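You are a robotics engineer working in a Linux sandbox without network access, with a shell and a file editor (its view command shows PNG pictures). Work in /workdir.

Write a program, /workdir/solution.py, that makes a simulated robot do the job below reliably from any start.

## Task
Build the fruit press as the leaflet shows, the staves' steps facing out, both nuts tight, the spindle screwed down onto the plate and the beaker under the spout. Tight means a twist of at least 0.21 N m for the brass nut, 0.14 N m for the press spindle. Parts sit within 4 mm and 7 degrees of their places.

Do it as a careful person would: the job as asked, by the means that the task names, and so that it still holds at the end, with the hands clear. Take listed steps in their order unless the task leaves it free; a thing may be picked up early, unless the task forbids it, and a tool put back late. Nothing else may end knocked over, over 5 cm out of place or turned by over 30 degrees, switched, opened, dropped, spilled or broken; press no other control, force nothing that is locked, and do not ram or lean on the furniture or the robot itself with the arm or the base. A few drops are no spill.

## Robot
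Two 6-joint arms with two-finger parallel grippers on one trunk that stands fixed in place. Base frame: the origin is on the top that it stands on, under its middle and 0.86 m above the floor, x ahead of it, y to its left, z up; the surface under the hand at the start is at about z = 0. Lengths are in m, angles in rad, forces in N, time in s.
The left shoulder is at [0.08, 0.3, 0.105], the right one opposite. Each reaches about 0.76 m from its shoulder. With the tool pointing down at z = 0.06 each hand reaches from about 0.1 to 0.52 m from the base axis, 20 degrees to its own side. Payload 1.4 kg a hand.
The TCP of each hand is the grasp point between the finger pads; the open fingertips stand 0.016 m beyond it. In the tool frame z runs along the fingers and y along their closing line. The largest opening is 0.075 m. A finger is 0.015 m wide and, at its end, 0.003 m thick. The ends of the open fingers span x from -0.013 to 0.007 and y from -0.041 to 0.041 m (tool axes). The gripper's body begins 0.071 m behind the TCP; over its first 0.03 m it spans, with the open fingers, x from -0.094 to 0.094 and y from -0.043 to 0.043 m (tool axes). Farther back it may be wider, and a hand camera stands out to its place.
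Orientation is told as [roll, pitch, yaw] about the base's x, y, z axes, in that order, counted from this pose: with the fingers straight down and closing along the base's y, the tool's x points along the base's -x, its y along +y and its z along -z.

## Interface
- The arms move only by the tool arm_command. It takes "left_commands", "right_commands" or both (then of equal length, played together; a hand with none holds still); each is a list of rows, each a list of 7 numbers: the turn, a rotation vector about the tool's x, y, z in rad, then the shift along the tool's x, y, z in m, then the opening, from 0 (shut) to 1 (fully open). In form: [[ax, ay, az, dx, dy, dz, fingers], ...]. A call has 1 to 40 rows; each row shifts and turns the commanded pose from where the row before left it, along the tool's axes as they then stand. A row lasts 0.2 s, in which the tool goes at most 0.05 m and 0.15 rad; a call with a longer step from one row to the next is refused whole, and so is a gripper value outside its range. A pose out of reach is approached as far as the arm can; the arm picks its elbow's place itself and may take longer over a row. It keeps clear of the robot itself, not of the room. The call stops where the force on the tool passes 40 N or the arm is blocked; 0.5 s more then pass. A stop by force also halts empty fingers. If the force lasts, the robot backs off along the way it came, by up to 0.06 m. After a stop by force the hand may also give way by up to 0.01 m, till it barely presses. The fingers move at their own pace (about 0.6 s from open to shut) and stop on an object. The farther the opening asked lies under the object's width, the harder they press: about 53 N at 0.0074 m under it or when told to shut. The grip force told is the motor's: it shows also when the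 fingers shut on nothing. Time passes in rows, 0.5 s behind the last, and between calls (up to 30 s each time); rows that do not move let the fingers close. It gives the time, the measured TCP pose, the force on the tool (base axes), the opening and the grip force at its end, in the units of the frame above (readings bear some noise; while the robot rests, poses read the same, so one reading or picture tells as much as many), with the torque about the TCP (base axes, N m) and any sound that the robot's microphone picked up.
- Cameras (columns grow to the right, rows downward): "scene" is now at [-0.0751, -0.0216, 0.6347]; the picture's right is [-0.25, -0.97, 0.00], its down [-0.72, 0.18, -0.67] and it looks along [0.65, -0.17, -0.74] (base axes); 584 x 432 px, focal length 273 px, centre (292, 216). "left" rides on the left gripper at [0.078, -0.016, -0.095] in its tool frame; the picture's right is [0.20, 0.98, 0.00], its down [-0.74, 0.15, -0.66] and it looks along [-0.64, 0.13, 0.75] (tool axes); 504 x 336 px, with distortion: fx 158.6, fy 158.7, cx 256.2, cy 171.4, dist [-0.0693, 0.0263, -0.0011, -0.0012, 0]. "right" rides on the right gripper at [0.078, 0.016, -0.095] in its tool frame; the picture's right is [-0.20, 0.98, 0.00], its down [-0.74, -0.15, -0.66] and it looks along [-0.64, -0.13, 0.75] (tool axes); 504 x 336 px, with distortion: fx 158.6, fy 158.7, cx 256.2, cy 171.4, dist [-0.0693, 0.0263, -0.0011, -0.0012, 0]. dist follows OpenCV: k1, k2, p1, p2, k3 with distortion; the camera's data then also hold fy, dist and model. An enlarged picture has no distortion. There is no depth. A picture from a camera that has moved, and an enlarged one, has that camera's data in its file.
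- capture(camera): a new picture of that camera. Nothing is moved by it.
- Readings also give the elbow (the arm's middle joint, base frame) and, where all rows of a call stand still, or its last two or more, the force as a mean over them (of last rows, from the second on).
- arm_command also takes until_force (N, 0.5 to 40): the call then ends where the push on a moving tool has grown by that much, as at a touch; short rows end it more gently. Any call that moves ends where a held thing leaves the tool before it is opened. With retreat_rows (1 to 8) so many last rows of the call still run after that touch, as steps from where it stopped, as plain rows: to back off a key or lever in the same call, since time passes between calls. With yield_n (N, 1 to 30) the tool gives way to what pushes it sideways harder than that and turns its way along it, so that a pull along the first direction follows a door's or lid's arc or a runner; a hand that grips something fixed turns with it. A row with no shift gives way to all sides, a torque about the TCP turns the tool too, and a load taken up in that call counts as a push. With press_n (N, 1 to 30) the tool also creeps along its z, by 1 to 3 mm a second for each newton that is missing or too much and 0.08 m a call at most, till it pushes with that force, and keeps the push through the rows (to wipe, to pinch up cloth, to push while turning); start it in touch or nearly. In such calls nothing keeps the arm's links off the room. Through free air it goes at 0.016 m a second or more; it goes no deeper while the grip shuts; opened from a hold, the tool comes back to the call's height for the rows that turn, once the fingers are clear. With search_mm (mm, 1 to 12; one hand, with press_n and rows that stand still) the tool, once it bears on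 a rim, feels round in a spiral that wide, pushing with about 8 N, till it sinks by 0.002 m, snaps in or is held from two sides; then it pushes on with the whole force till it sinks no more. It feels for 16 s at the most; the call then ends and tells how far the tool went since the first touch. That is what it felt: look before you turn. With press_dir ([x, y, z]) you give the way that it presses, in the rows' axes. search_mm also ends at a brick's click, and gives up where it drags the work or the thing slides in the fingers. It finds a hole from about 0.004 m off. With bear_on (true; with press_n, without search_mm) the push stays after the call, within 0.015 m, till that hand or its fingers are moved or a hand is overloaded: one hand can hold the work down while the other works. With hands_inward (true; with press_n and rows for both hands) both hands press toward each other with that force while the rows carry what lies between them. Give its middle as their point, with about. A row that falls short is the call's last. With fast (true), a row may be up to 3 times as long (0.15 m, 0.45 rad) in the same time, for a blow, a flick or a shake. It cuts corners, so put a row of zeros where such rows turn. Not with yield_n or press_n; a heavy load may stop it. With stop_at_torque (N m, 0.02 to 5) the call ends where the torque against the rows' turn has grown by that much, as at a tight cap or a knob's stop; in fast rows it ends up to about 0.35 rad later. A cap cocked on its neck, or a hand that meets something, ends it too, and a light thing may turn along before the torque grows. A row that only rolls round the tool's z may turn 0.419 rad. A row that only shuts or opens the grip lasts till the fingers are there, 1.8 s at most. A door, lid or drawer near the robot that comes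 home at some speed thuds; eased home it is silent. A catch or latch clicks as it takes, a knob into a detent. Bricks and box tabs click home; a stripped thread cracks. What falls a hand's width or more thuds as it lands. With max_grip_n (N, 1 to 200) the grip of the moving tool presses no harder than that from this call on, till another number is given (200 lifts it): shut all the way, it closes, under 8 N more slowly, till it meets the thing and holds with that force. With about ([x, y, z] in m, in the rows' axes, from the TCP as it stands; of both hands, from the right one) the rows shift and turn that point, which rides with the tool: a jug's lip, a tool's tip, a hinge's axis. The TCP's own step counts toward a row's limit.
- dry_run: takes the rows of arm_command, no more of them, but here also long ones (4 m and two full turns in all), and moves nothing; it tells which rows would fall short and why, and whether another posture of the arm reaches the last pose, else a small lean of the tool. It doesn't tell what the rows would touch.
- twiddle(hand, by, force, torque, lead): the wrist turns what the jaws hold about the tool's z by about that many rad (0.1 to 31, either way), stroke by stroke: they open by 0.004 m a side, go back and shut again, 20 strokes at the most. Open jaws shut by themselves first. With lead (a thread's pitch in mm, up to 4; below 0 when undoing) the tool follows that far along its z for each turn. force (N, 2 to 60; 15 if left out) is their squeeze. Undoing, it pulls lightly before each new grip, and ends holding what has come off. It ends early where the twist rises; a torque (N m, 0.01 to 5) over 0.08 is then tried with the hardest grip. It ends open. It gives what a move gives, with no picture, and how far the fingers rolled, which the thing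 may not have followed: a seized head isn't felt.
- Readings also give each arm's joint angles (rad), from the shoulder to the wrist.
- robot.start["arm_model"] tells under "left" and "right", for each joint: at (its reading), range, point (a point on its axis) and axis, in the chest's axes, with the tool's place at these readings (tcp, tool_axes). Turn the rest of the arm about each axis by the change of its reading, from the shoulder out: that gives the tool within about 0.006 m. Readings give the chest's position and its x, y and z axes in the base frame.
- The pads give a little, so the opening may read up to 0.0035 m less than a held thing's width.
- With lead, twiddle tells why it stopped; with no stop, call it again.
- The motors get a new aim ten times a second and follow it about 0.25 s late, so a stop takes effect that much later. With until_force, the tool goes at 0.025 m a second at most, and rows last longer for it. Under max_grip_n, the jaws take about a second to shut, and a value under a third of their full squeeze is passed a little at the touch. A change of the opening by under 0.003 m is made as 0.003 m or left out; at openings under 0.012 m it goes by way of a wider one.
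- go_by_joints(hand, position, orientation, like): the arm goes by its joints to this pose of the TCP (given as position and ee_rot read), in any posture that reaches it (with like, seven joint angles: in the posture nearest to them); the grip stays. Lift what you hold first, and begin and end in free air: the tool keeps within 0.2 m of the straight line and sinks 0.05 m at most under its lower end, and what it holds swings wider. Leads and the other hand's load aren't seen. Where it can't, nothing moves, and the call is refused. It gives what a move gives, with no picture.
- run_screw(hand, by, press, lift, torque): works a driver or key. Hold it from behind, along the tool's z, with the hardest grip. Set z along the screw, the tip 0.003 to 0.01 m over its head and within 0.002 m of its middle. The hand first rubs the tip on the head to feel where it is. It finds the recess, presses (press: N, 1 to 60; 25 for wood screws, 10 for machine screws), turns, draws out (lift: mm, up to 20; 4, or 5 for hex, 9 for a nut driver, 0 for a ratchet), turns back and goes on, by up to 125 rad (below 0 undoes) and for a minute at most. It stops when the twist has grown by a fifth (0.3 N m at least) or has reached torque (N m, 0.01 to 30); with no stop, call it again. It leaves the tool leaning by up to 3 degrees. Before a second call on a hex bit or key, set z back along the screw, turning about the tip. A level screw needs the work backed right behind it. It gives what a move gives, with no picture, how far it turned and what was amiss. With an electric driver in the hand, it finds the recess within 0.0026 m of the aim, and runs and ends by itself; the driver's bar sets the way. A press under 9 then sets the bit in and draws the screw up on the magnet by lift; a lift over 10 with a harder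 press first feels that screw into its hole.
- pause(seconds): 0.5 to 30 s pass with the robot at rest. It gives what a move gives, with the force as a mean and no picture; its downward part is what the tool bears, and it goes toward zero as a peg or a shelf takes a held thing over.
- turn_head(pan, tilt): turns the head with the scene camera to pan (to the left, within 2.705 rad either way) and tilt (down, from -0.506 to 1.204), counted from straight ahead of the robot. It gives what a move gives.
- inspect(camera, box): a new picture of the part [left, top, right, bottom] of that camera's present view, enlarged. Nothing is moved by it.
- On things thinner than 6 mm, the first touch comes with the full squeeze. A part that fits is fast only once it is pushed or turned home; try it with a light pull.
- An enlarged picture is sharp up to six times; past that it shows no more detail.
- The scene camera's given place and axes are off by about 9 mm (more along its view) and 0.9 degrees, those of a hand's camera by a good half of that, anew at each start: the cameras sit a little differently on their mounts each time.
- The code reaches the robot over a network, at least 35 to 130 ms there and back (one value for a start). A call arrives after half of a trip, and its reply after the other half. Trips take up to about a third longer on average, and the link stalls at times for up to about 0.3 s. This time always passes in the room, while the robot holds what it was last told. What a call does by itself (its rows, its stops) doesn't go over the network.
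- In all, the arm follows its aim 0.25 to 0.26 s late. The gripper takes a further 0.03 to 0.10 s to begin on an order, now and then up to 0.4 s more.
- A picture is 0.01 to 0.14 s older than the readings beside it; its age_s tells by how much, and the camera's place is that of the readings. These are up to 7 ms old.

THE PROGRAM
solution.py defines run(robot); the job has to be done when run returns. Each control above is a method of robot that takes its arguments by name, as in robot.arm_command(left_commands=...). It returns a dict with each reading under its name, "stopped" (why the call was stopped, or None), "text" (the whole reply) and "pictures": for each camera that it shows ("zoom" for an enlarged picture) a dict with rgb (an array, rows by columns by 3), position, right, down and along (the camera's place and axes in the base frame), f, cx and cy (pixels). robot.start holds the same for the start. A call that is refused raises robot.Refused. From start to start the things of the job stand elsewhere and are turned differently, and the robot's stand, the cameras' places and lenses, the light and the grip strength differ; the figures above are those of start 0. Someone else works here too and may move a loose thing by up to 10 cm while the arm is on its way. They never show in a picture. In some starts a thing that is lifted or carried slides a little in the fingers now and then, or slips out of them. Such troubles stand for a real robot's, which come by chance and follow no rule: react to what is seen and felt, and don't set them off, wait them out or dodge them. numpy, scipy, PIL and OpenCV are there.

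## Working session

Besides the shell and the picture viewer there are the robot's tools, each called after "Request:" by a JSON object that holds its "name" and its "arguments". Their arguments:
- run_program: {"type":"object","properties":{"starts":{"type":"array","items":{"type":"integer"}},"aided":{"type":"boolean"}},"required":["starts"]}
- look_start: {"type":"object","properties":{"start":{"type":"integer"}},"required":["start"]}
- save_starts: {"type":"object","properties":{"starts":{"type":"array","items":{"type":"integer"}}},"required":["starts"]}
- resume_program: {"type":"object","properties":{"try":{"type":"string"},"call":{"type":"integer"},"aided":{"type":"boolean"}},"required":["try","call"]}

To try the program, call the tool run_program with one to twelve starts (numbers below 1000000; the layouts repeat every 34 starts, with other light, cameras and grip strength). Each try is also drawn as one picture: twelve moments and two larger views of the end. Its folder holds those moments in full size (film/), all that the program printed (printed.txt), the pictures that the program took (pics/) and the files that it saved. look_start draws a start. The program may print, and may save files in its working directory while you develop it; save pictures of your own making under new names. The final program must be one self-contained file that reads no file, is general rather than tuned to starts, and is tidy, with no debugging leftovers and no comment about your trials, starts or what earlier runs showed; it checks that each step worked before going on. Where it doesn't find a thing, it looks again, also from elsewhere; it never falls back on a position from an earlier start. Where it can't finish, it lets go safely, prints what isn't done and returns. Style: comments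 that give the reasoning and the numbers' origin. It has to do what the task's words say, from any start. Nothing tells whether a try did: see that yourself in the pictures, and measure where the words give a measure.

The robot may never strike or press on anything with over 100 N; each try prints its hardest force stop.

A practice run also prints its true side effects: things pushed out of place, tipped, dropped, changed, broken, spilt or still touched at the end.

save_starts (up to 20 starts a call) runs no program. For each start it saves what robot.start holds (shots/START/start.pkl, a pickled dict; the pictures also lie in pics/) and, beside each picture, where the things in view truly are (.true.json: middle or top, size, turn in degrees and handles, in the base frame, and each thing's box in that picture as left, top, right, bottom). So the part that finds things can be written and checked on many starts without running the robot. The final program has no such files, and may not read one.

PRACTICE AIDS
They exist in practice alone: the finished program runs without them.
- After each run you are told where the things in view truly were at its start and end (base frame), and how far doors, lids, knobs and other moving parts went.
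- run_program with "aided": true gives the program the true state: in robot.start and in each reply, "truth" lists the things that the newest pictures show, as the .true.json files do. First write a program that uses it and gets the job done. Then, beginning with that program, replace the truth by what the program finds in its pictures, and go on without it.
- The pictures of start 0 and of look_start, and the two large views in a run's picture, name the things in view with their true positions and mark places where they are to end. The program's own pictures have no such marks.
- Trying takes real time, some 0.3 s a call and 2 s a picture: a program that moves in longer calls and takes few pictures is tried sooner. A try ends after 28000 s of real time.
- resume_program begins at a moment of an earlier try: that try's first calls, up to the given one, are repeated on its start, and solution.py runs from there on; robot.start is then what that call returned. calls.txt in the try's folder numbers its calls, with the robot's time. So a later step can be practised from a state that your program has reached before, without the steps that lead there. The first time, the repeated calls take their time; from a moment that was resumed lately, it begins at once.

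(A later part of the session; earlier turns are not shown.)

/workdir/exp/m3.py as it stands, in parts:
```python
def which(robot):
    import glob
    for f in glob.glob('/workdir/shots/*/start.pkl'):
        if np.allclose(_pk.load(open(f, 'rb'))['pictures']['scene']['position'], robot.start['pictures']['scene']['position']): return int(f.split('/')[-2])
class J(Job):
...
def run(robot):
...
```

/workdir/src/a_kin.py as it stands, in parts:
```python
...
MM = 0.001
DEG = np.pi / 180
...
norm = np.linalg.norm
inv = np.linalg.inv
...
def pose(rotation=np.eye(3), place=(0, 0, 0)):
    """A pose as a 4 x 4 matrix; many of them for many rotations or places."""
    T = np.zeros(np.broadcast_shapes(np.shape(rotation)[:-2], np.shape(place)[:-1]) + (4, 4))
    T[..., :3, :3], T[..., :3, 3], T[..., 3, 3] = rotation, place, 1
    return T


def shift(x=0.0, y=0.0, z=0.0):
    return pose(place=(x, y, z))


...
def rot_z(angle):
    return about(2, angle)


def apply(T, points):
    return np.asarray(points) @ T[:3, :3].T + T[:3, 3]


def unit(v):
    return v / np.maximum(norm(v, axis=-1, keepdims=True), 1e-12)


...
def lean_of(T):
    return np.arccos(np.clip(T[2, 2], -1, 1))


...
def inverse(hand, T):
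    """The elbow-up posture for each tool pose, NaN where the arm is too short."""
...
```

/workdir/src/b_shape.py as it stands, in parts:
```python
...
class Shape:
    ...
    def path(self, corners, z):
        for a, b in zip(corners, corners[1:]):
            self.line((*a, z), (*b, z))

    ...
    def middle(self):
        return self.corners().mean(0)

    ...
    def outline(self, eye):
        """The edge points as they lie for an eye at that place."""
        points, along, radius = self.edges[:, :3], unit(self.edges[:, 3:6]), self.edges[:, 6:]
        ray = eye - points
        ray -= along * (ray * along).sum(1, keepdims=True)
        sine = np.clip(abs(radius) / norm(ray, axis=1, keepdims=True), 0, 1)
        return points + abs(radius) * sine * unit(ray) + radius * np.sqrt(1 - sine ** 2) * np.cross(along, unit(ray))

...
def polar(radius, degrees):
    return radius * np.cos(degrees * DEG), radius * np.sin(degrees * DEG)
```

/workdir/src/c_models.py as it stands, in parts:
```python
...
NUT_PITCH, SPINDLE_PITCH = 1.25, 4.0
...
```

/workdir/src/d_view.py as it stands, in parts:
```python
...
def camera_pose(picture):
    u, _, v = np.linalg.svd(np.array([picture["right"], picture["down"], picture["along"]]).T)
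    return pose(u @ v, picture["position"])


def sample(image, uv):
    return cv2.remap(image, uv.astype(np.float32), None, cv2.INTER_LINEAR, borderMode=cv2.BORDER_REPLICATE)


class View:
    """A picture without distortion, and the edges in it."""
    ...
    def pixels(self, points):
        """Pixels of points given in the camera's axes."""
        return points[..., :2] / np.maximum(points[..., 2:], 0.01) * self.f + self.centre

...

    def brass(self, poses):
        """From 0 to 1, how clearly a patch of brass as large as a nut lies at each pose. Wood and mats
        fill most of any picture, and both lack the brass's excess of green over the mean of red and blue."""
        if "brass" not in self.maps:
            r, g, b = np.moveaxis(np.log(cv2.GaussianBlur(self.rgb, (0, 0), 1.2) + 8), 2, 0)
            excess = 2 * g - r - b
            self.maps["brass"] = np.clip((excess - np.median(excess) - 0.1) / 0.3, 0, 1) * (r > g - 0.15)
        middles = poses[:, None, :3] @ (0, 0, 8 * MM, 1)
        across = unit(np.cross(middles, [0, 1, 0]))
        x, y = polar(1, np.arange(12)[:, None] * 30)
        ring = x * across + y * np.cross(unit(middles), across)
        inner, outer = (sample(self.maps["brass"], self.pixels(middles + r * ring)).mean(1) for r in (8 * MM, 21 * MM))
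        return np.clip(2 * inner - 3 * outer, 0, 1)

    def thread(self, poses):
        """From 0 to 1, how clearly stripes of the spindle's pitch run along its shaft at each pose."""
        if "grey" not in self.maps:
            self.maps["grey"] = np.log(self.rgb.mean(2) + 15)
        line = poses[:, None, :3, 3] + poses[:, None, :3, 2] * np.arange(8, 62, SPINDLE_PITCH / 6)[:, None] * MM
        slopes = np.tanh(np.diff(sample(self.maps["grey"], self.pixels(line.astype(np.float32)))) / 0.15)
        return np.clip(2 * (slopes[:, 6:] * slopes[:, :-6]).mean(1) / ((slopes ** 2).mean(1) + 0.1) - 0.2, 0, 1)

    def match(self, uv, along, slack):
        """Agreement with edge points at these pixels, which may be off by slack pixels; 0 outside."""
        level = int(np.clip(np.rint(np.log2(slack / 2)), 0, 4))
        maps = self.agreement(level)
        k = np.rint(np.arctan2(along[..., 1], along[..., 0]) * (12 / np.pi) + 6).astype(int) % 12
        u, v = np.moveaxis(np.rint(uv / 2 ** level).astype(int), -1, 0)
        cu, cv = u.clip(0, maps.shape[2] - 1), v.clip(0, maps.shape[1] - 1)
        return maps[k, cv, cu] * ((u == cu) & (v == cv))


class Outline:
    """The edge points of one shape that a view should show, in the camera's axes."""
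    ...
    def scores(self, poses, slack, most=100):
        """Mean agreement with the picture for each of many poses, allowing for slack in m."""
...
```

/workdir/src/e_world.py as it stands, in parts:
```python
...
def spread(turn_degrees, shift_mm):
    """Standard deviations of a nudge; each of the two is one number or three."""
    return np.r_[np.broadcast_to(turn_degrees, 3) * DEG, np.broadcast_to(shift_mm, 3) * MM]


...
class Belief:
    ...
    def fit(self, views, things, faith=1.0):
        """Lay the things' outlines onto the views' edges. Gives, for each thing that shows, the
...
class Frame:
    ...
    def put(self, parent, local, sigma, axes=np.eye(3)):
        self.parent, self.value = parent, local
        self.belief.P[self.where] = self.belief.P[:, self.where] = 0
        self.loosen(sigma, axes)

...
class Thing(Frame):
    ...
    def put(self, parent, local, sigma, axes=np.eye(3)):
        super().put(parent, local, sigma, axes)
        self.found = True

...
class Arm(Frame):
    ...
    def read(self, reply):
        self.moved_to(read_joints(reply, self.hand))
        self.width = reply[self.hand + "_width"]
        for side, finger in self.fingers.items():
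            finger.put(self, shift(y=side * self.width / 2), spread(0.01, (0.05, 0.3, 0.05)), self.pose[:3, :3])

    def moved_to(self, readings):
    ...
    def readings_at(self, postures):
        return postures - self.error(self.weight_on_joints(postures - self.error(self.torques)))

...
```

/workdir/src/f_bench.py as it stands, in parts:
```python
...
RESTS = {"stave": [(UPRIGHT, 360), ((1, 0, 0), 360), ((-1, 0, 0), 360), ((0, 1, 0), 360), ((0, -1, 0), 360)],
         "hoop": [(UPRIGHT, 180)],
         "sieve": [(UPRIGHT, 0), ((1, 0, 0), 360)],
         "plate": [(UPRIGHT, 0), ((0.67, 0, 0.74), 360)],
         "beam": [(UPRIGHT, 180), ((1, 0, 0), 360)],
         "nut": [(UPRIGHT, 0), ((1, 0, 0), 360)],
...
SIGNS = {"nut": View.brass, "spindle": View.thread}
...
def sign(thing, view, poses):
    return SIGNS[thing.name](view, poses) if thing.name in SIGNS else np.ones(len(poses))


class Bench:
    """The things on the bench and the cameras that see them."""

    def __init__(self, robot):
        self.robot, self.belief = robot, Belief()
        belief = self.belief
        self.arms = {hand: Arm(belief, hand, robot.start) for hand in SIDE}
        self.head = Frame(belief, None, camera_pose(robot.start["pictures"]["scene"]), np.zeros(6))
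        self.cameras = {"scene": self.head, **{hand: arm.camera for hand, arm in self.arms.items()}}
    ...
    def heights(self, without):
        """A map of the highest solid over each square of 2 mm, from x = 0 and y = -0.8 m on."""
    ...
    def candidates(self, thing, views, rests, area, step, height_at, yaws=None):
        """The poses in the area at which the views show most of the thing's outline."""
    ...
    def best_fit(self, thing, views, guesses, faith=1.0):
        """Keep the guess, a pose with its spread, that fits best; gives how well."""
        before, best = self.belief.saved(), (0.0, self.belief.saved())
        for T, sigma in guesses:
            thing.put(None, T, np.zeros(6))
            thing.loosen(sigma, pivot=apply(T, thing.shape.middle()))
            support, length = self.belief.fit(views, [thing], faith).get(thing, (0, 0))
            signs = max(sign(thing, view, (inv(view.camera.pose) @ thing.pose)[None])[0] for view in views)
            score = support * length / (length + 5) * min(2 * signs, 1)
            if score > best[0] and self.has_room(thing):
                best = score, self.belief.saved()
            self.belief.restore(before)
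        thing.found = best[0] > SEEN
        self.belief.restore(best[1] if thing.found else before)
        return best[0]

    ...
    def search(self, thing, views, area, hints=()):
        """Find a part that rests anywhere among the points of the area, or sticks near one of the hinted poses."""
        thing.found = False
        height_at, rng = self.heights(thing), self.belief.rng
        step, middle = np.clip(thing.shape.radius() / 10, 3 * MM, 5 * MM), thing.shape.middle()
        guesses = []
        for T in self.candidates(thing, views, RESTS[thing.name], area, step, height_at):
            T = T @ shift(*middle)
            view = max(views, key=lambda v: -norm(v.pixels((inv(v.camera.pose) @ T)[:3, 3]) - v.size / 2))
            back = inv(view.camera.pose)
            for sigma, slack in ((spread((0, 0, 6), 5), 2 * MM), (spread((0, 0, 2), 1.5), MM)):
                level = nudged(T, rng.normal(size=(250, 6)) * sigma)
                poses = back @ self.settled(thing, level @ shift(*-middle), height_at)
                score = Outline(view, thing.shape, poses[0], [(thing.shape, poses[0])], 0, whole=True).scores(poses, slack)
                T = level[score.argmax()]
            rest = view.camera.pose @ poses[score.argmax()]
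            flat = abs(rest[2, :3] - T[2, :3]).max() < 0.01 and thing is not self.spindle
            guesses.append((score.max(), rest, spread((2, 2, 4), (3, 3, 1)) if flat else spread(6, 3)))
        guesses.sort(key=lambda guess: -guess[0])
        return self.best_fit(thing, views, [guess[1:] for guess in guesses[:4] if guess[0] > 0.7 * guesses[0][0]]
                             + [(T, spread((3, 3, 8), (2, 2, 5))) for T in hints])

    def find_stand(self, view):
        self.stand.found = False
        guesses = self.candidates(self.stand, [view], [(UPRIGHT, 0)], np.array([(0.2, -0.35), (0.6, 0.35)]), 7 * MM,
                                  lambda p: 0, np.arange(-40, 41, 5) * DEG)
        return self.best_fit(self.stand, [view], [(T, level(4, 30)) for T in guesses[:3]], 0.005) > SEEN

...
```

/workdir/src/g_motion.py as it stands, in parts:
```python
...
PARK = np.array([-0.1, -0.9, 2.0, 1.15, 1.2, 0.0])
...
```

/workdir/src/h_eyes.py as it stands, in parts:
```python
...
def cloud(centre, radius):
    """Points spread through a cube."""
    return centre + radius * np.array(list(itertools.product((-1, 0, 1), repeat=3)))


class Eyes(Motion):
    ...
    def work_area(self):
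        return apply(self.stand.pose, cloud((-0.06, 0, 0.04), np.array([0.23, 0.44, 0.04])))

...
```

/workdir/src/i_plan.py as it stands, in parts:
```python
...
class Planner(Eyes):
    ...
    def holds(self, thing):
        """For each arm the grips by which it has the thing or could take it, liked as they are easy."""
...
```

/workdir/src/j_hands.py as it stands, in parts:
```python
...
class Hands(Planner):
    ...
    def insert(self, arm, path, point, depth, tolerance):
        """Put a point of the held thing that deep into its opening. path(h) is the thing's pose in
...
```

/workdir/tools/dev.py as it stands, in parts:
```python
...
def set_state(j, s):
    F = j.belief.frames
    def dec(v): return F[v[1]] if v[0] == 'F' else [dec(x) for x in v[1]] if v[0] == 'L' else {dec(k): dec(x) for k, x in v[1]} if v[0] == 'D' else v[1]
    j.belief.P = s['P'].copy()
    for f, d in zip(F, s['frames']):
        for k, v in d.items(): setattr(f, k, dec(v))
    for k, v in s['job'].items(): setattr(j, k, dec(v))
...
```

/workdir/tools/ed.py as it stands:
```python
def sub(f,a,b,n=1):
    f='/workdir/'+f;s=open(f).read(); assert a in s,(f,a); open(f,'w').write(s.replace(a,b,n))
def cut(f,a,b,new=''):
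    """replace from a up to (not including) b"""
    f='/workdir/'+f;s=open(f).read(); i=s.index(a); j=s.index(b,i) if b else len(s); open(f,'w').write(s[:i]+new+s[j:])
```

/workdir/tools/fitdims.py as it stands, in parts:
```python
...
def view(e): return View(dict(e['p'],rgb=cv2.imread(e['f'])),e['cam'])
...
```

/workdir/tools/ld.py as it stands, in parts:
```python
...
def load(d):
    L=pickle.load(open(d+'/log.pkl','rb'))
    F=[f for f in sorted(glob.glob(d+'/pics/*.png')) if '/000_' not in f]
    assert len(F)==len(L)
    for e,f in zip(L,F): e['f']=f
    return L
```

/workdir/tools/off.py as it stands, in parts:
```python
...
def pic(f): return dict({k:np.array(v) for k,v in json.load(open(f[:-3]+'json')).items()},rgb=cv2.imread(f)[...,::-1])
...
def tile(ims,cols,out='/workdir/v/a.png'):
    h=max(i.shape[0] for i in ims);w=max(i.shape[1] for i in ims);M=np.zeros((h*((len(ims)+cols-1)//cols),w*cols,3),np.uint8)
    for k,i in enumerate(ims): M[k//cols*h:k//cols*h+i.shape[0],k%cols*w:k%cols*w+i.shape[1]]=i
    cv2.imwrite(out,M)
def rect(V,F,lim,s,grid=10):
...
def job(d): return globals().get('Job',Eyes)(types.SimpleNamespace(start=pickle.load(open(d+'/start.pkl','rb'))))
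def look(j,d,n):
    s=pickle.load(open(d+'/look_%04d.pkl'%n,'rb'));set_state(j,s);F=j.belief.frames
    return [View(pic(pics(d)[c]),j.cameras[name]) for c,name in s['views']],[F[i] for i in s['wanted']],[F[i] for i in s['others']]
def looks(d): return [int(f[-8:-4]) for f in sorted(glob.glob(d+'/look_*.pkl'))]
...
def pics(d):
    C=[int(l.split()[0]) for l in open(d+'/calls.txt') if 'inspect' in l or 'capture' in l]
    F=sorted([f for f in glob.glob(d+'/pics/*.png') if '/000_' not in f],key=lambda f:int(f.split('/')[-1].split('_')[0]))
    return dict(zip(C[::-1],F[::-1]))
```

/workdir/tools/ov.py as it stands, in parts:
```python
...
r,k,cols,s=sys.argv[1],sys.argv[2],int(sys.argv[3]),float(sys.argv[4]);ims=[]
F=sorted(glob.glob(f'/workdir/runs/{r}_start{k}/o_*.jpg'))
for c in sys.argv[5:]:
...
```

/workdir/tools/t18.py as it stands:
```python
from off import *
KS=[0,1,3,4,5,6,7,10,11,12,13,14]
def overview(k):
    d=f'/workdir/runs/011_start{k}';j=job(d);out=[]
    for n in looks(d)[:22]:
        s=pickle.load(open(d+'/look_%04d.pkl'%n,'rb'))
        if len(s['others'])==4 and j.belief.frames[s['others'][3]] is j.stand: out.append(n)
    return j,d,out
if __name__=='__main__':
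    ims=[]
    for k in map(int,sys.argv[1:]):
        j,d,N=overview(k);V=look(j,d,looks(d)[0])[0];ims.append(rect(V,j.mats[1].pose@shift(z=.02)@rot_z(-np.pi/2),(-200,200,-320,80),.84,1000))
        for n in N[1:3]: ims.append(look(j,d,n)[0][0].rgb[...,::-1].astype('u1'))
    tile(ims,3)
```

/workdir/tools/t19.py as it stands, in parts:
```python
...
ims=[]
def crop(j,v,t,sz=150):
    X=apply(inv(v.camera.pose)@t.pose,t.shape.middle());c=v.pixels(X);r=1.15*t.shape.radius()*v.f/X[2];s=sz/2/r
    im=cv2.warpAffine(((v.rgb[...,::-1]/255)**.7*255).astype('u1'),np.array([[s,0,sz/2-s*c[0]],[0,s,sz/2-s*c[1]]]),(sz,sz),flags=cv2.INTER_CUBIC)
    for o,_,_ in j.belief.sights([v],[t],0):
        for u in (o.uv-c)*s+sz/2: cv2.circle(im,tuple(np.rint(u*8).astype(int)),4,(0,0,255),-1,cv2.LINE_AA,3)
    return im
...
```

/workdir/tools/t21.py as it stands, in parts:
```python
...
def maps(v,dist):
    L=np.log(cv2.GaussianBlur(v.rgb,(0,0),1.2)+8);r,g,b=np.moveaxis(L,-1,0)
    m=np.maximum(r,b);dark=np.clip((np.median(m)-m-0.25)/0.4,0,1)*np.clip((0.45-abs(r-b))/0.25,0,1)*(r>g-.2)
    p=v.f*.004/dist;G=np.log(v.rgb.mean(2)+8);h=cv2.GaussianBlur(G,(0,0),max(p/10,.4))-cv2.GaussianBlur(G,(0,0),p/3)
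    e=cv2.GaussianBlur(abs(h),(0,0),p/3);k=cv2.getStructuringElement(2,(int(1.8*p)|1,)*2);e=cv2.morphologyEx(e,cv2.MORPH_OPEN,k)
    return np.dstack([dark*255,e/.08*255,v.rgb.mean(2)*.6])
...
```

View /workdir/v/a.png

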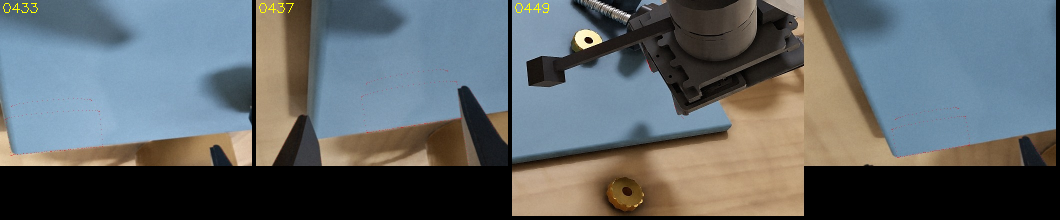

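```bash
cd /workdir && grep "look\|PLAN\|TROUB" runs/012_start10/log.txt | awk '$1>95 && $1<890' | grep -i "spindle" | sed 's/  */ /g' | cut -c1-130; cat tools/t19.py | head -12; cat > /tmp/t.py <<'E'
import sys;sys.path.insert(0,'/workdir/tools')
from off import *
from t19 import crop
d='runs/012_start10';j=job(d)
n=[l.split()[0] for l in open(d+'/log.txt') if 'look' in l and 'spindle' in l and 'MISS' not in l][0]
look(j,d,int(n));s=pickle.load(open(d+'/look_%04d.pkl'%int(n),'rb'));T=j.spindle.pose.copy();print(T[:3,3]*1e3)
C={int(l.split()[0]):l for l in open(d+'/calls.txt') if 'inspect' in l};ims=[]
for c,f in sorted(pics(d).items()):
    if not 607<c<int(n) or c not in C: continue
    p=pic(f);name='scene' if p['rgb'].shape[0]>400 else 'right' if 'right' in C[c] else 'left'
    set_state(j,s)
    if name!='scene':
        a=j.arms[name];a.moved_to(inverse(name,camera_pose(p)@inv(a.mount)))
    else:
        for a in j.arms.values(): a.moved_to(PARK)
    v=View(p,j.cameras[name]);X=inv(v.camera.pose)@T
    if not v.holds(apply(X,j.spindle.shape.middle())): continue
    sc=j.best_fit(j.spindle,[v],[(T,spread(2,2))]);th=v.thread((inv(v.camera.pose)@j.spindle.pose)[None])[0]
    sup=j.belief.fit([v],[j.spindle]).get(j.spindle)
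    im=cv2.resize(v.rgb[...,::-1].astype('u1'),None,fx=.5,fy=.5,interpolation=cv2.INTER_AREA);ims.append(im)
    set_state(j,s)
    if name!='scene': a.moved_to(inverse(name,camera_pose(p)@inv(a.mount)))
    else:
        for a in j.arms.values(): a.moved_to(PARK)
    r=j.search(j.spindle,[v],cloud(T[:3,3],.09));print(c,name,'fit %.2f thread %.2f'%(sc,th),np.round(sup,2).tolist() if sup else '', 'search %.2f'%r, norm(j.spindle.pose[:3,3]-T[:3,3]).round(3))
tile(ims[:10],5)
E
timeout 500 python /tmp/t.py; head -3 runs/012_start10/calls.txt | cut -c1-100; grep inspect runs/012_start10/calls.txt | head -2
```

```text
808 773/1072/146 TROUBLE the spindle is nowhere to be seen
841 806/1118/162 look r spindle 0.64/98 | [ 0.6 0.1 -0.1 1.3 -0. -0.2]
841 806/1118/163 PLAN spindle 15 right score 0.11 spot [ 396.5 -234.9 17.9] w 50 tilt 60 [ 0. 0. 83.]
845 808/1121/163 look sr spindle 0.68/166 | 0.87 0.89 [ 0.1 -0.3 0.2 0.1 1.2 0.1]
848 810/1123/163 look r spindle 0.85/77 | 0.89 0.86 [ 0. -0.1 0.1 -0.2 0.7 0.3]
853 814/1128/163 look sr spindle 0.77/144 | 0.80 0.79 [-0.2 -0.1 0.1 0.1 -0.2 -0.1]
853 814/1129/163 PLAN spindle 15 right score 0.93 spot [ 311.6 -180.7 17.9] w 47 tilt 60 [-0.4 -0.2 83.4]
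858 818/1135/164 look sr spindle 0.68/138 | 0.82 0.73 0.89 [ 0.9 -0.1 0.1 -0.2 0.1 1.4]
867 824/1144/164 look sr MISSING spindle 0.40/122 | [-0. 0. 0. -0. 0. 0.]
869 824/1146/164 look sr spindle 0.37/113 | 0.78 0.90 0.93 [ 0.5 -1. -2. -1.1 -1.5 -0. ]
871 824/1147/165 look s spindle 0.54/42 | [ 0. -0.1 -0.2 0.2 0.1 -0. ]
871 824/1147/165 PLAN spindle 15 right score 0.95 home w 50 tilt 60 [ 0. 0. 83.]
876 833/1155/165 look sr spindle 0.49/210 | 0.91 0.70 0.95 [-1.9 0.1 -1.8 -2.8 1.2 0.2]
879 835/1157/165 look r spindle 0.51/109 | 0.91 0.75 [-0. 0. -0.1 -0.1 0.3 0.3]
884 839/1163/166 look sr spindle 0.57/203 | 0.89 0.72 0.96 [-0.6 -0.3 -0.9 1.3 -0.5 -1. ]
884 839/1163/166 PLAN spindle 15 right score 0.96 home w 47 tilt 59 [-0.1 -0. 84. ]
889 846/1175/167 look slr stand 0.63/79 spindle 0.46/288 | 0.75 0.60 0.72 [ 0.1 0. 0. -0.3 1. 0.2] [ 0.8 -0.4 0.7 0.4 1.2 0.2]
from t18 import *
ims=[]
def crop(j,v,t,sz=150):
    X=apply(inv(v.camera.pose)@t.pose,t.shape.middle());c=v.pixels(X);r=1.15*t.shape.radius()*v.f/X[2];s=sz/2/r
    im=cv2.warpAffine(((v.rgb[...,::-1]/255)**.7*255).astype('u1'),np.array([[s,0,sz/2-s*c[0]],[0,s,sz/2-s*c[1]]]),(sz,sz),flags=cv2.INTER_CUBIC)
    for o,_,_ in j.belief.sights([v],[t],0):
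        for u in (o.uv-c)*s+sz/2: cv2.circle(im,tuple(np.rint(u*8).astype(int)),4,(0,0,255),-1,cv2.LINE_AA,3)
    return im
if __name__=='__main__':
  for k in map(int,sys.argv[2:]):
    j,d,N=overview(k);o=[[],[]];t0=time.time()
    for n in [looks(d)[0]]+N:
[ 419.5 -292.4   15.5]
608 scene fit 0.41 thread 0.67 [0.47, 37.77] search 0.41 0.0
617 scene fit 0.55 thread 0.64 [0.6, 86.38] search 0.57 0.0
618 scene fit 0.57 thread 0.65 [0.6, 86.39] search 0.55 0.0
620 scene fit 0.25 thread 0.13 [0.66, 60.82] search 0.23 0.0
621 scene fit 0.23 thread 0.07 [0.67, 60.82] search 0.18 0.0
809 scene fit 0.40 thread 0.62 [0.47, 37.73] search 0.40 0.001
818 scene fit 0.58 thread 0.50 [0.62, 86.45] search 0.54 0.001
819 scene fit 0.56 thread 0.68 [0.62, 86.39] search 0.57 0.0
821 scene fit 0.28 thread 0.13 [0.64, 60.82] search 0.24 0.0
822 scene fit 0.26 thread 0.15 [0.65, 60.82] search 0.24 0.0
837 scene fit 0.62 thread 0.63 [0.69, 118.85] search 0.63 0.001
1 3.2 s arm_command
2 6.3 s arm_command
3 7.5 s turn_head
5 8.2 s inspect
6 8.3 s inspect
```

View /workdir/v/a.png

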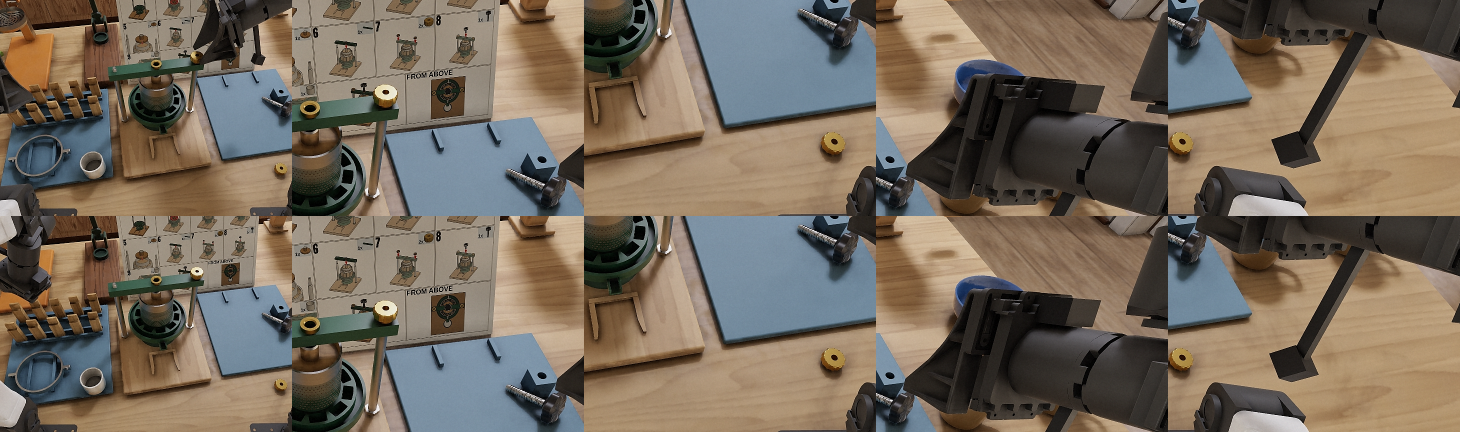

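```bash
cd /workdir && awk '$1>606 && $1<660' runs/012_start10/log.txt | grep -v DRY| sed 's/  */ /g' | cut -c1-70 | head -12; cat > /tmp/t.py <<'E'
import sys;sys.path.insert(0,'/workdir/tools')
from off import *
from t19 import crop
d='runs/012_start10';j=job(d);n=841
s=pickle.load(open(d+'/look_%04d.pkl'%int(n),'rb'));set_state(j,s);T=j.spindle.pose.copy();ims=[];V=[]
def prep(p,name):
    set_state(j,s)
    for a in j.arms.values(): a.moved_to(a.readings_at(PARK))
    if name!='scene': a=j.arms[name];a.moved_to(inverse(name,camera_pose(p)@inv(a.mount)))
for c,f in sorted(pics(d).items()):
    if not 609<c<800: continue
    p=pic(f);name='scene' if p['rgb'].shape[0]>400 else 'right'
    if name=='right' and p['position'][1]>0: continue
    prep(p,name);v=View(p,j.cameras[name]);X=inv(v.camera.pose)@T
    if name=='scene' and c<630: V.append(v);continue
    if not v.holds(apply(X,j.spindle.shape.middle())): continue
    j.spindle.put(None,T,spread(2,3));sup=j.belief.fit([v],[j.spindle]).get(j.spindle);th=v.thread((inv(v.camera.pose)@j.spindle.pose)[None])[0];ims.append(crop(j,v,j.spindle))
    prep(p,name);r=j.search(j.spindle,[v],cloud(T[:3,3],.09));print(c,name,'thread %.2f'%th,np.round(sup,2).tolist() if sup else '', 'search %.2f'%r, norm(j.spindle.pose[:3,3]-T[:3,3]).round(3))
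prep(p,'scene');print(len(V),j.search(j.spindle,V,j.work_area()),norm(j.spindle.pose[:3,3]-T[:3,3]), (inv(j.stand.pose)@T)[:3,3])
tile(ims[:10],10)
E
timeout 500 python /tmp/t.py
```

```text
607 642/890/104 MARK nut
610 646/893/104 r travel<park 18 at [-174.5 -247.2 255. ] lead [-0.5 -
624 663/921/117 r travel<attend 12 at [ -19.7 -331.8 127.5] lead [-0.8
632 666/928/119 r travel<attend 6 at [ 2.5 -223.8 120.2] lead [-0.1 0.
640 670/933/119 r travel<attend 10 at [ 89.9 -308.8 145.9] lead [-0.9 
648 674/939/121 r travel<attend 9 at [-157. -335.2 147.7] lead [-0.1 0
656 678/945/122 r travel<attend 10 at [ 83. -216.9 157.5] lead [-0.1 -
625 right thread 0.22 [0.6, 68.0] search 0.16 0.0
626 right thread 0.33 [0.56, 71.7] search 0.29 0.0
628 right thread 0.23 [0.62, 73.0] search 0.00 0.0
629 right thread 0.30 [0.57, 76.68] search 0.33 0.0
650 right thread 0.00 [0.7, 92.18] search 0.00 0.0
651 right thread 0.00 [0.57, 44.15] search 0.00 0.0
678 right thread 0.37 [0.71, 72.73] search 0.04 0.0
684 right thread 0.47 [0.54, 27.75] search 0.46 0.005
12 0.15352885638964292 0.0 [ 0.  -0.3  0. ]
```

View /workdir/v/a.png

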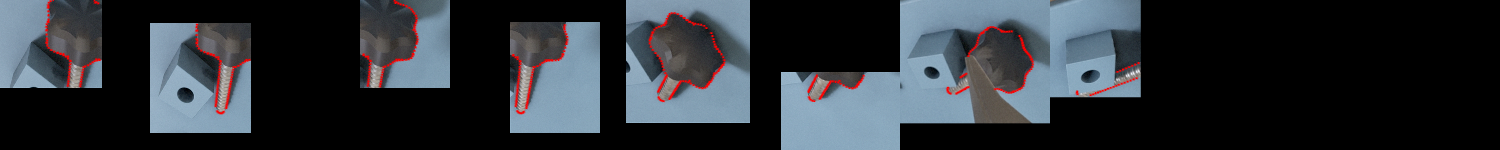

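```bash
cd /workdir && cat tools/t18.py | head -14; cat > /tmp/t.py <<'E'
import sys;sys.path.insert(0,'/workdir/tools')
from off import *
d='runs/012_start10';j=job(d);n=841
s=pickle.load(open(d+'/look_%04d.pkl'%int(n),'rb'));set_state(j,s);T=j.spindle.pose.copy();t=j.spindle;t.found=False
for a in j.arms.values(): a.moved_to(a.readings_at(PARK))
V=[View(pic(f),j.head) for c,f in sorted(pics(d).items()) if 609<c<623]
M=inv(j.mats[0].pose);print('true',apply(M@T,t.shape.middle())*1e3)
for C in j.candidates(t,V,RESTS['spindle'],j.work_area(),.005,j.heights(t)):
    print(apply(M@C,t.shape.middle())*1e3,max(v.thread((inv(v.camera.pose)@C)[None])[0]*v.holds(apply(inv(v.camera.pose)@C,t.shape.middle())) for v in V).round(2))
E
timeout 500 python /tmp/t.py
```

```text
from off import *
KS=[0,1,3,4,5,6,7,10,11,12,13,14]
def overview(k):
    d=f'/workdir/runs/011_start{k}';j=job(d);out=[]
    for n in looks(d)[:22]:
        s=pickle.load(open(d+'/look_%04d.pkl'%n,'rb'))
        if len(s['others'])==4 and j.belief.frames[s['others'][3]] is j.stand: out.append(n)
    return j,d,out
if __name__=='__main__':
    ims=[]
    for k in map(int,sys.argv[1:]):
        j,d,N=overview(k);V=look(j,d,looks(d)[0])[0];ims.append(rect(V,j.mats[1].pose@shift(z=.02)@rot_z(-np.pi/2),(-200,200,-320,80),.84,1000))
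        for n in N[1:3]: ims.append(look(j,d,n)[0][0].rgb[...,::-1].astype('u1'))
    tile(ims,3)
true [ -88.6 -614.1   27.5]
[-240.4 -186.1   17.1] 1.0
[-229.6   25.1   17.1] 0.91
[ -95.2 -611.7   29.1] 1.0
[-239.8 -242.    15.4] 0.85
[-237.9 -348.9   15.4] 0.73
[-238.4 -293.    15.4] 0.85
[-229.9  -35.7   17.1] 0.89
[ -73.8 -605.3   29.1] 1.0
```

```bash
cd /workdir && cat > /tmp/e.py <<'E'
exec(open('tools/ed.py').read())
cut('d_view','    def brass(self','    def match(','''    def round_about(self, image, middles, radius):
        """Twelve samples of the image on a circle round each of the middles."""
        across = unit(np.cross(middles, [0, 1, 0]))[:, None]
        x, y = polar(radius, np.arange(12)[:, None] * 30)
        return sample(image, self.pixels(middles[:, None] + x * across + y * np.cross(unit(middles)[:, None], across)))

    def brass(self, poses):
        """From 0 to 1, how clearly a patch of brass as large as a nut lies at each pose. Wood and mats
        fill most of any picture, and both lack the brass's excess of green over the mean of red and blue."""
        if "brass" not in self.maps:
            r, g, b = np.moveaxis(np.log(cv2.GaussianBlur(self.rgb, (0, 0), 1.2) + 8), 2, 0)
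            excess = 2 * g - r - b
            self.maps["brass"] = np.clip((excess - np.median(excess) - 0.1) / 0.3, 0, 1) * (r > g - 0.15)
        inner, outer = (self.round_about(self.maps["brass"], poses[:, :3] @ (0, 0, 8 * MM, 1), radius).mean(1)
                        for radius in (8 * MM, 21 * MM))
        return np.clip(2 * inner - 3 * outer, 0, 1)

    def thread(self, poses):
        """From 0 to 1, how clearly stripes of the spindle's pitch run along its shaft at each pose.
        The grain of wood can be striped alike, so the knob also has to stand out from what is round it."""
        if "grey" not in self.maps:
            self.maps["tone"] = np.log(self.rgb + 15)
            self.maps["grey"] = self.maps["tone"].mean(2)
        line = poses[:, None, :3, 3] + poses[:, None, :3, 2] * np.arange(8, 62, SPINDLE_PITCH / 6)[:, None] * MM
        slopes = np.tanh(np.diff(sample(self.maps["grey"], self.pixels(line.astype(np.float32)))) / 0.1)
        stripes = 2 * (slopes[:, 6:] * slopes[:, :-6]).mean(1) / ((slopes ** 2).mean(1) + 0.1)
        knob = poses[:, :3] @ np.array([(*polar(15 * MM, a), 82 * MM, 1) for a in range(0, 360, 72)]).T
        tones = sample(self.maps["tone"], self.pixels(knob.swapaxes(1, 2)))
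        ground = np.median(self.round_about(self.maps["tone"], knob.mean(2), 36 * MM), 1, keepdims=True)
        return stripes.clip(0, 1) * (np.median(norm(tones - ground, axis=2), 1) / 0.3 - 0.5).clip(0, 1)

''')
sub('f_bench','''                score = Outline(view, thing.shape, poses[0], [(thing.shape, poses[0])], 0, whole=True).scores(poses, slack)
''','''                outline = Outline(view, thing.shape, poses[0], [(thing.shape, poses[0])], 0, whole=True)
                score = outline.scores(poses, slack) * (0.3 + sign(thing, view, poses)).clip(0, 1)
''')
sub('f_bench','''            signs = max(sign(thing, view, (inv(view.camera.pose) @ thing.pose)[None])[0] for view in views)
            score = support * length / (length + 5) * min(2 * signs, 1)
''','''            score = support * length / (length + 5) * likeness(thing, views)
''')
sub('f_bench','''class Bench:''','''def likeness(thing, views):
    """1 where any of the views shows the thing's sign at least half clearly, down to 0 where none does."""
    return min(2 * max(sign(thing, view, (inv(view.camera.pose) @ thing.pose)[None])[0] for view in views), 1)


class Bench:''')
sub('h_eyes','''cloud((-0.06, 0, 0.04), np.array([0.23, 0.44, 0.04])))''','''cloud((-0.1, 0, 0.04), np.array([0.27, 0.47, 0.04])))''')
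E
cat tools/ed.py; python /tmp/e.py; cat > tools/t20.py <<'E'
"""Scene-only search of all loose parts on the first sweep of a run."""
from off import *
from t19 import crop
rows=[]
for a in sys.argv[2:]:
    r,k=a.split(':');d=f'/workdir/runs/{r}_start{k}';j=job(d);t0=time.time()
    set_state(j,pickle.load(open(d+'/look_%04d.pkl'%looks(d)[3],'rb')))
    for m in j.arms.values(): m.moved_to(m.readings_at(PARK))
    V=[]
    for c,f in sorted(pics(d).items())[1:]:
        p=pic(f)
        if p['rgb'].shape[0]<400: break
        V.append(View(p,j.head))
    P=[j.sieve,j.plate,j.beaker,j.spindle,*j.nuts];o=[]
    for t in P: t.found=False
    for t in P:
        s=j.search(t,V,j.work_area());o.append('%s %.2f'%(t.name[:3],s));im=np.zeros((80,80,3),'u1')
        if t.found:
            X=apply(inv(j.head.pose)@t.pose,t.shape.middle());im=crop(j,max(V,key=lambda v:-norm(v.pixels(X)-v.size/2)),t,80)
        cv2.putText(im,k,(1,10),0,.35,(0,255,255));rows.append(im)
    print(a,len(V),*o,'%.0fs'%(time.time()-t0))
tile(rows,6,'/workdir/v/%s.png'%sys.argv[1])
E
cat > tools/r20 <<'E'
cd /workdir/tools; export OMP_NUM_THREADS=1
timeout 560 python t20.py p 012:1 012:4 012:6 012:10 012:11 012:12 > /tmp/p.txt 2>&1 &
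timeout 560 python t20.py q 011:0 011:3 011:5 011:7 011:13 011:14 > /tmp/q.txt 2>&1; wait; cat /tmp/p.txt /tmp/q.txt
python -c "
import cv2,numpy as np;cv2.imwrite('../v/a.png',np.hstack([cv2.imread('../v/p.png'),cv2.imread('../v/q.png')]))"
E
bash tools/r20
```

```text
def sub(f,a,b,n=1):
    f='/workdir/'+f;s=open(f).read(); assert a in s,(f,a); open(f,'w').write(s.replace(a,b,n))
def cut(f,a,b,new=''):
    """replace from a up to (not including) b"""
    f='/workdir/'+f;s=open(f).read(); i=s.index(a); j=s.index(b,i) if b else len(s); open(f,'w').write(s[:i]+new+s[j:])
012:1 9 sie 0.88 pla 0.78 bea 0.74 spi 0.59 nut 0.54 nut 0.51 36s
012:4 9 sie 0.84 pla 0.80 bea 0.88 spi 0.12 nut 0.62 nut 0.55 35s
012:6 12 sie 0.84 pla 0.81 bea 0.77 spi 0.69 nut 0.55 nut 0.40 37s
012:10 12 sie 0.66 pla 0.78 bea 0.88 spi 0.18 nut 0.73 nut 0.69 36s
012:11 9 sie 0.77 pla 0.79 bea 0.54 spi 0.00 nut 0.63 nut 0.00 35s
012:12 6 sie 0.90 pla 0.70 bea 0.78 spi 0.63 nut 0.51 nut 0.61 27s
011:0 16 sie 0.00 pla 0.53 bea 0.78 spi 0.00 nut 0.16 nut 0.36 53s
011:3 12 sie 0.77 pla 0.80 bea 0.79 spi 0.08 nut 0.61 nut 0.06 45s
011:5 16 sie 0.52 pla 0.50 bea 0.70 spi 0.29 nut 0.51 nut 0.27 51s
011:7 16 sie 0.59 pla 0.59 bea 0.92 spi 0.09 nut 0.00 nut 0.15 29s
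011:13 9 sie 0.87 pla 0.83 bea 0.86 spi 0.25 nut 0.51 nut 0.60 39s
011:14 16 sie 0.69 pla 0.55 bea 0.84 spi 0.00 nut 0.70 nut 0.64 56sTraceback (most recent call last):
  File "/tmp/e.py", line 2, in <module>
    cut('d_view','    def brass(self','    def match(','''    def round_about(self, image, middles, radius):
    ~~~^^^^^^^^^^^^^^^^^^^^^^^^^^^^^^^^^^^^^^^^^^^^^^^^^^^^^^^^^^^^^^^^^^^^^^^^^^^^^^^^^^^^^^^^^^^^^^^^^^^^^
            """Twelve samples of the image on a circle round each of the middles."""
            ^^^^^^^^^^^^^^^^^^^^^^^^^^^^^^^^^^^^^^^^^^^^^^^^^^^^^^^^^^^^^^^^^^^^^^^^
    ...<28 lines>...
    
    
    ''')
    ^^^^
  File "<string>", line 5, in cut
FileNotFoundError: [Errno 2] No such file or directory: '/workdir/d_view'
```

View /workdir/v/a.png

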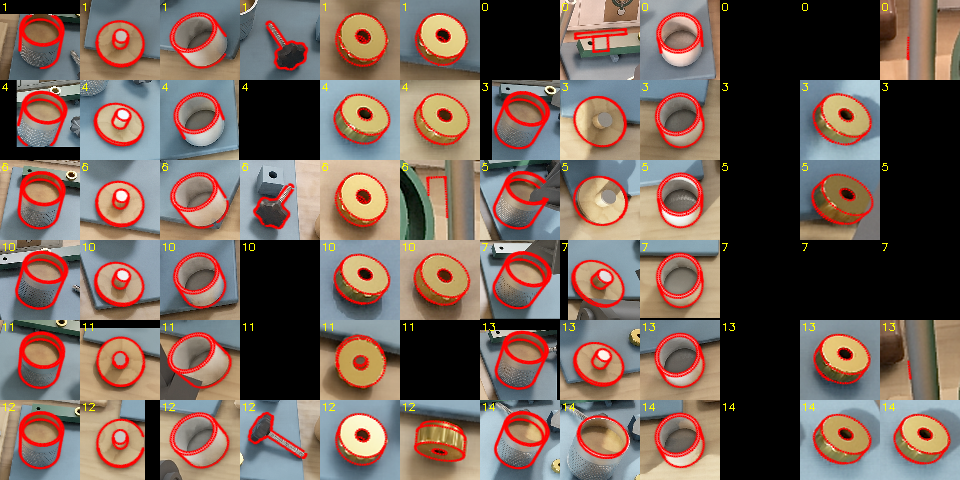

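```bash
cd /workdir && cat > tools/ed.py <<'E'
def _p(f): return '/workdir/'+(f if '/' in f else 'src/%s.py'%f)
def sub(f,a,b,n=1):
    f=_p(f);s=open(f).read(); assert a in s,(f,a); open(f,'w').write(s.replace(a,b,n))
def cut(f,a,b,new=''):
    """replace from a up to (not including) b"""
    f=_p(f);s=open(f).read(); i=s.index(a); j=s.index(b,i) if b else len(s); open(f,'w').write(s[:i]+new+s[j:])
E
python /tmp/e.py && bash tools/r20
```

```text
012:1 9 sie 0.88 pla 0.81 bea 0.74 spi 0.60 nut 0.53 nut 0.50 45s
012:4 9 sie 0.84 pla 0.80 bea 0.88 spi 0.26 nut 0.62 nut 0.56 45s
012:6 12 sie 0.89 pla 0.79 bea 0.78 spi 0.70 nut 0.58 nut 0.52 51s
012:10 12 sie 0.65 pla 0.79 bea 0.89 spi 0.17 nut 0.73 nut 0.67 52s
012:11 9 sie 0.77 pla 0.80 bea 0.55 spi 0.21 nut 0.50 nut 0.35 48s
012:12 6 sie 0.90 pla 0.69 bea 0.79 spi 0.63 nut 0.61 nut 0.46 37s
011:0 16 sie 0.00 pla 0.42 bea 0.86 spi 0.00 nut 0.00 nut 0.36 69s
011:3 12 sie 0.64 pla 0.80 bea 0.79 spi 0.54 nut 0.57 nut 0.39 63s
011:5 16 sie 0.51 pla 0.59 bea 0.70 spi 0.26 nut 0.64 nut 0.51 76s
011:7 16 sie 0.63 pla 0.44 bea 0.91 spi 0.25 nut 0.48 nut 0.38 45s
011:13 9 sie 0.79 pla 0.85 bea 0.85 spi 0.41 nut 0.62 nut 0.57 54s
011:14 16 sie 0.71 pla 0.78 bea 0.83 spi 0.37 nut 0.70 nut 0.67 80s
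```

View /workdir/v/a.png

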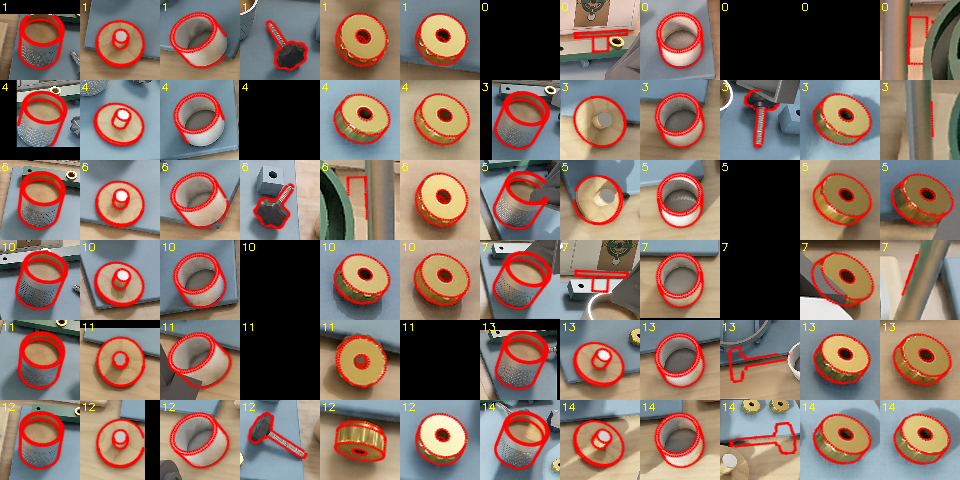

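```bash
cd /workdir && cat > tools/t21.py <<'E'
from off import *
def sweep(a):
    r,k=a.split(':');d=f'/workdir/runs/{r}_start{k}';j=job(d)
    set_state(j,pickle.load(open(d+'/look_%04d.pkl'%looks(d)[3],'rb')))
    for m in j.arms.values(): m.moved_to(m.readings_at(PARK))
    V=[]
    for c,f in sorted(pics(d).items())[1:]:
        p=pic(f)
        if p['rgb'].shape[0]<400: break
        V.append(View(p,j.head))
    return j,V
if __name__=='__main__':
    ims=[]
    for a in sys.argv[1:]:
        j,V=sweep(a);ims.append(rect(V,j.mats[1].pose@shift(z=.03)@rot_z(-np.pi/2),(-170,200,-260,80),.75,1000))
    tile(ims,4)
E
cd tools; python t21.py 012:4 012:10 012:11 011:0 011:5 011:7 011:13 011:14
```

```text
(no output)
```

View /workdir/v/a.png

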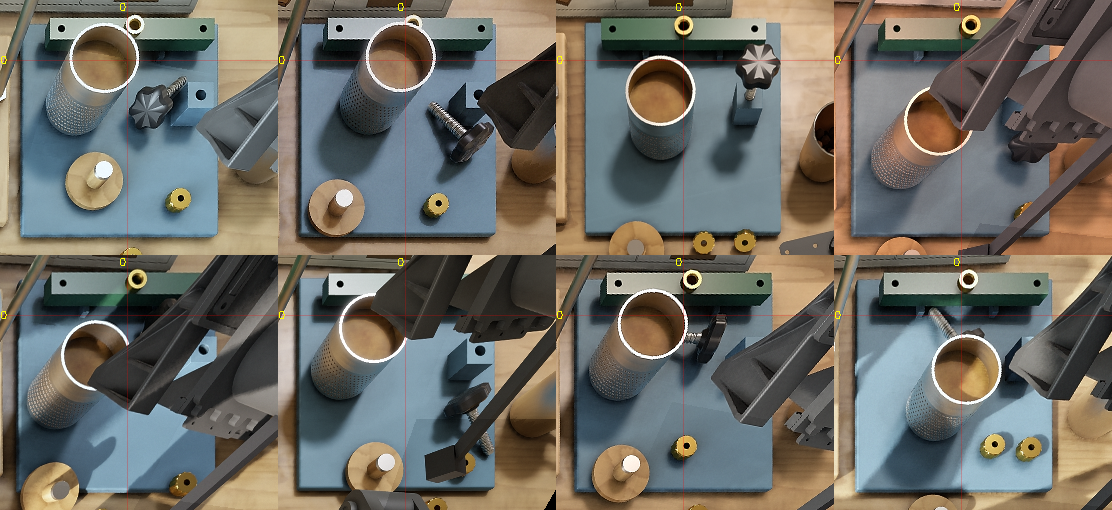

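```bash
cd /workdir && cat > /tmp/e.py <<'E'
exec(open('tools/ed.py').read())
cut('d_view','        tones = sample','    def match(','''        tone = np.median(sample(self.maps["tone"], self.pixels(knob.swapaxes(1, 2))), 1, keepdims=True)
        contrast = norm(self.round_about(self.maps["tone"], knob.mean(2), 36 * MM) - tone, axis=2)
        return stripes.clip(0, 1) * (np.sort(contrast)[:, 3] / 0.25 - 0.6).clip(0, 1)

''')
E
python /tmp/e.py; cat > /tmp/t.py <<'E'
import sys;sys.path.insert(0,'/workdir/tools')
from t21 import *
for a in sys.argv[1:]:
    j,V=sweep(a);t=j.spindle;M=inv(j.mats[0].pose)
    def show(n,C): print(n,apply(M@C,t.shape.middle())*1e3,'lean %.0f'%(lean_of(C)/DEG),max(v.thread((inv(v.camera.pose)@C)[None])[0]*v.holds(apply(inv(v.camera.pose)@C,t.shape.middle())) for v in V).round(2))
    oc=j.candidates
    def cand(*a):
        r=oc(*a)
        for C in r[:4]: show('cand',C)
        return r
    j.candidates=cand;ob=j.best_fit
    def bf(t,v,G):
        for g in G: show('guess',g[0]);print('    ',ob(t,v,[g]));t.found=False
    j.best_fit=bf
    j.search(t,V,j.work_area())
E
timeout 500 python /tmp/t.py 012:10 012:4
```

```text
cand [-241.6 -199.1   17.1] lean 76 1.0
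cand [ -93.7 -609.9   29.1] lean 76 1.0
cand [-228.5   -3.5   15.4] lean 76 1.0
cand [-238.9 -331.5   17.1] lean 76 0.88
guess [-231.4    2.    19.2] lean 72 0.97
     0.16376057560199264
guess [-241.7 -218.1   20.6] lean 73 0.69
     0.12871297041572402
guess [-241.3 -333.6   20.7] lean 73 0.72
     0.12402568761580608
guess [-241.9 -195.8   20. ] lean 74 0.83
     0.05012825359246278
cand [-229.8 -101.9   17.1] lean 76 0.92
cand [-59.9  83.2  29.1] lean 76 0.75
cand [-215.4 -359.8   15.4] lean 76 0.53
cand [-228.4 -602.    15.4] lean 76 0.79
guess [-231.8  -95.7   22.1] lean 76 0.88
     0.13507782985309114
guess [-52.9  81.7  30.2] lean 75 0.67
     0.0010922434805774428
guess [-229.5  -86.2   18.5] lean 72 0.78
     0.16645093876702133
guess [-214.2 -359.7   16.8] lean 74 0.51
     0.06114764083437508
```

```bash
cd /workdir && cat > /tmp/e.py <<'E'
exec(open('tools/ed.py').read())
cut('f_bench','            guesses.append((score.max()','    def find_stand','''            guesses.append((rest, spread((2, 2, 4), (3, 3, 1)) if flat else spread(6, 3)))
        return self.best_fit(thing, views, guesses + [(T, spread((3, 3, 8), (2, 2, 5))) for T in hints])

''')
sub('f_bench','''area, step, height_at):
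            T = T @''','''area, step, height_at)[:8 if thing.name in SIGNS else 5]:
            T = T @''')
cut('d_view','        stripes = 2','        knob =','''        # Stripes repeat after a whole pitch, but unlike a smooth slope not after a half.
        stripes = (slopes[:, 6:] * (slopes[:, :-6] - slopes[:, 3:-3])).mean(1) / ((slopes ** 2).mean(1) + 0.1)
''')
E
python /tmp/e.py; timeout 500 python /tmp/t.py 012:10 012:4 | paste - - | cut -c1-110
```

```text
cand [-240.8 -194.2   17.1] lean 76 1.0	cand [-229.3   -8.5   15.4] lean 76 0.89
cand [-238.9 -331.5   17.1] lean 76 0.75	cand [-239.5 -275.6   17.1] lean 76 0.83
guess [-241.7 -200.    20.3] lean 69 0.64	     0.3533524069331585
guess [-231.1   -8.3   19. ] lean 73 0.25	     0.1975632818783022
guess [-241.3 -332.6   20.8] lean 73 0.2	     0.0
guess [-240.8 -284.2   21.1] lean 68 0.71	     0.1827777576781934
guess [-241.6 -217.5   20. ] lean 72 0.2	     0.22603633475359095
guess [ -88.7 -605.7   26.9] lean 76 0.91	     0.25486663953710165
guess [ -11.3 -508.9   88. ] lean 47 0.07	     0.017775205400184076
guess [  42.  -532.1   54.2] lean 77 0.23	     0.0016240034625637652
cand [-50.1  81.2  27.4] lean 76 0.73	cand [-229.8 -101.9   17.1] lean 76 0.79
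cand [-215.4 -359.8   15.4] lean 76 0.58	cand [-58.   42.   27.4] lean 76 0.7
guess [-55.9  83.7  33.2] lean 78 0.71	     0.0
guess [-229.9 -100.3   17.9] lean 73 0.8	     0.0708632738874319
guess [-214.2 -359.7   16.8] lean 74 0.61	     0.033608952397190896
guess [-55.5  33.8  33.3] lean 78 0.49	     0.0
guess [ -46.5 -591.2   28.2] lean 76 0.82	     0.6549206138831717
guess [  85.7 -509.    16.1] lean 76 0.5	     0.0
guess [270.5 129.1  16.2] lean 76 0.75	     0.0
guess [ 218.5 -305.4   16.2] lean 76 0.47	     0.0
```

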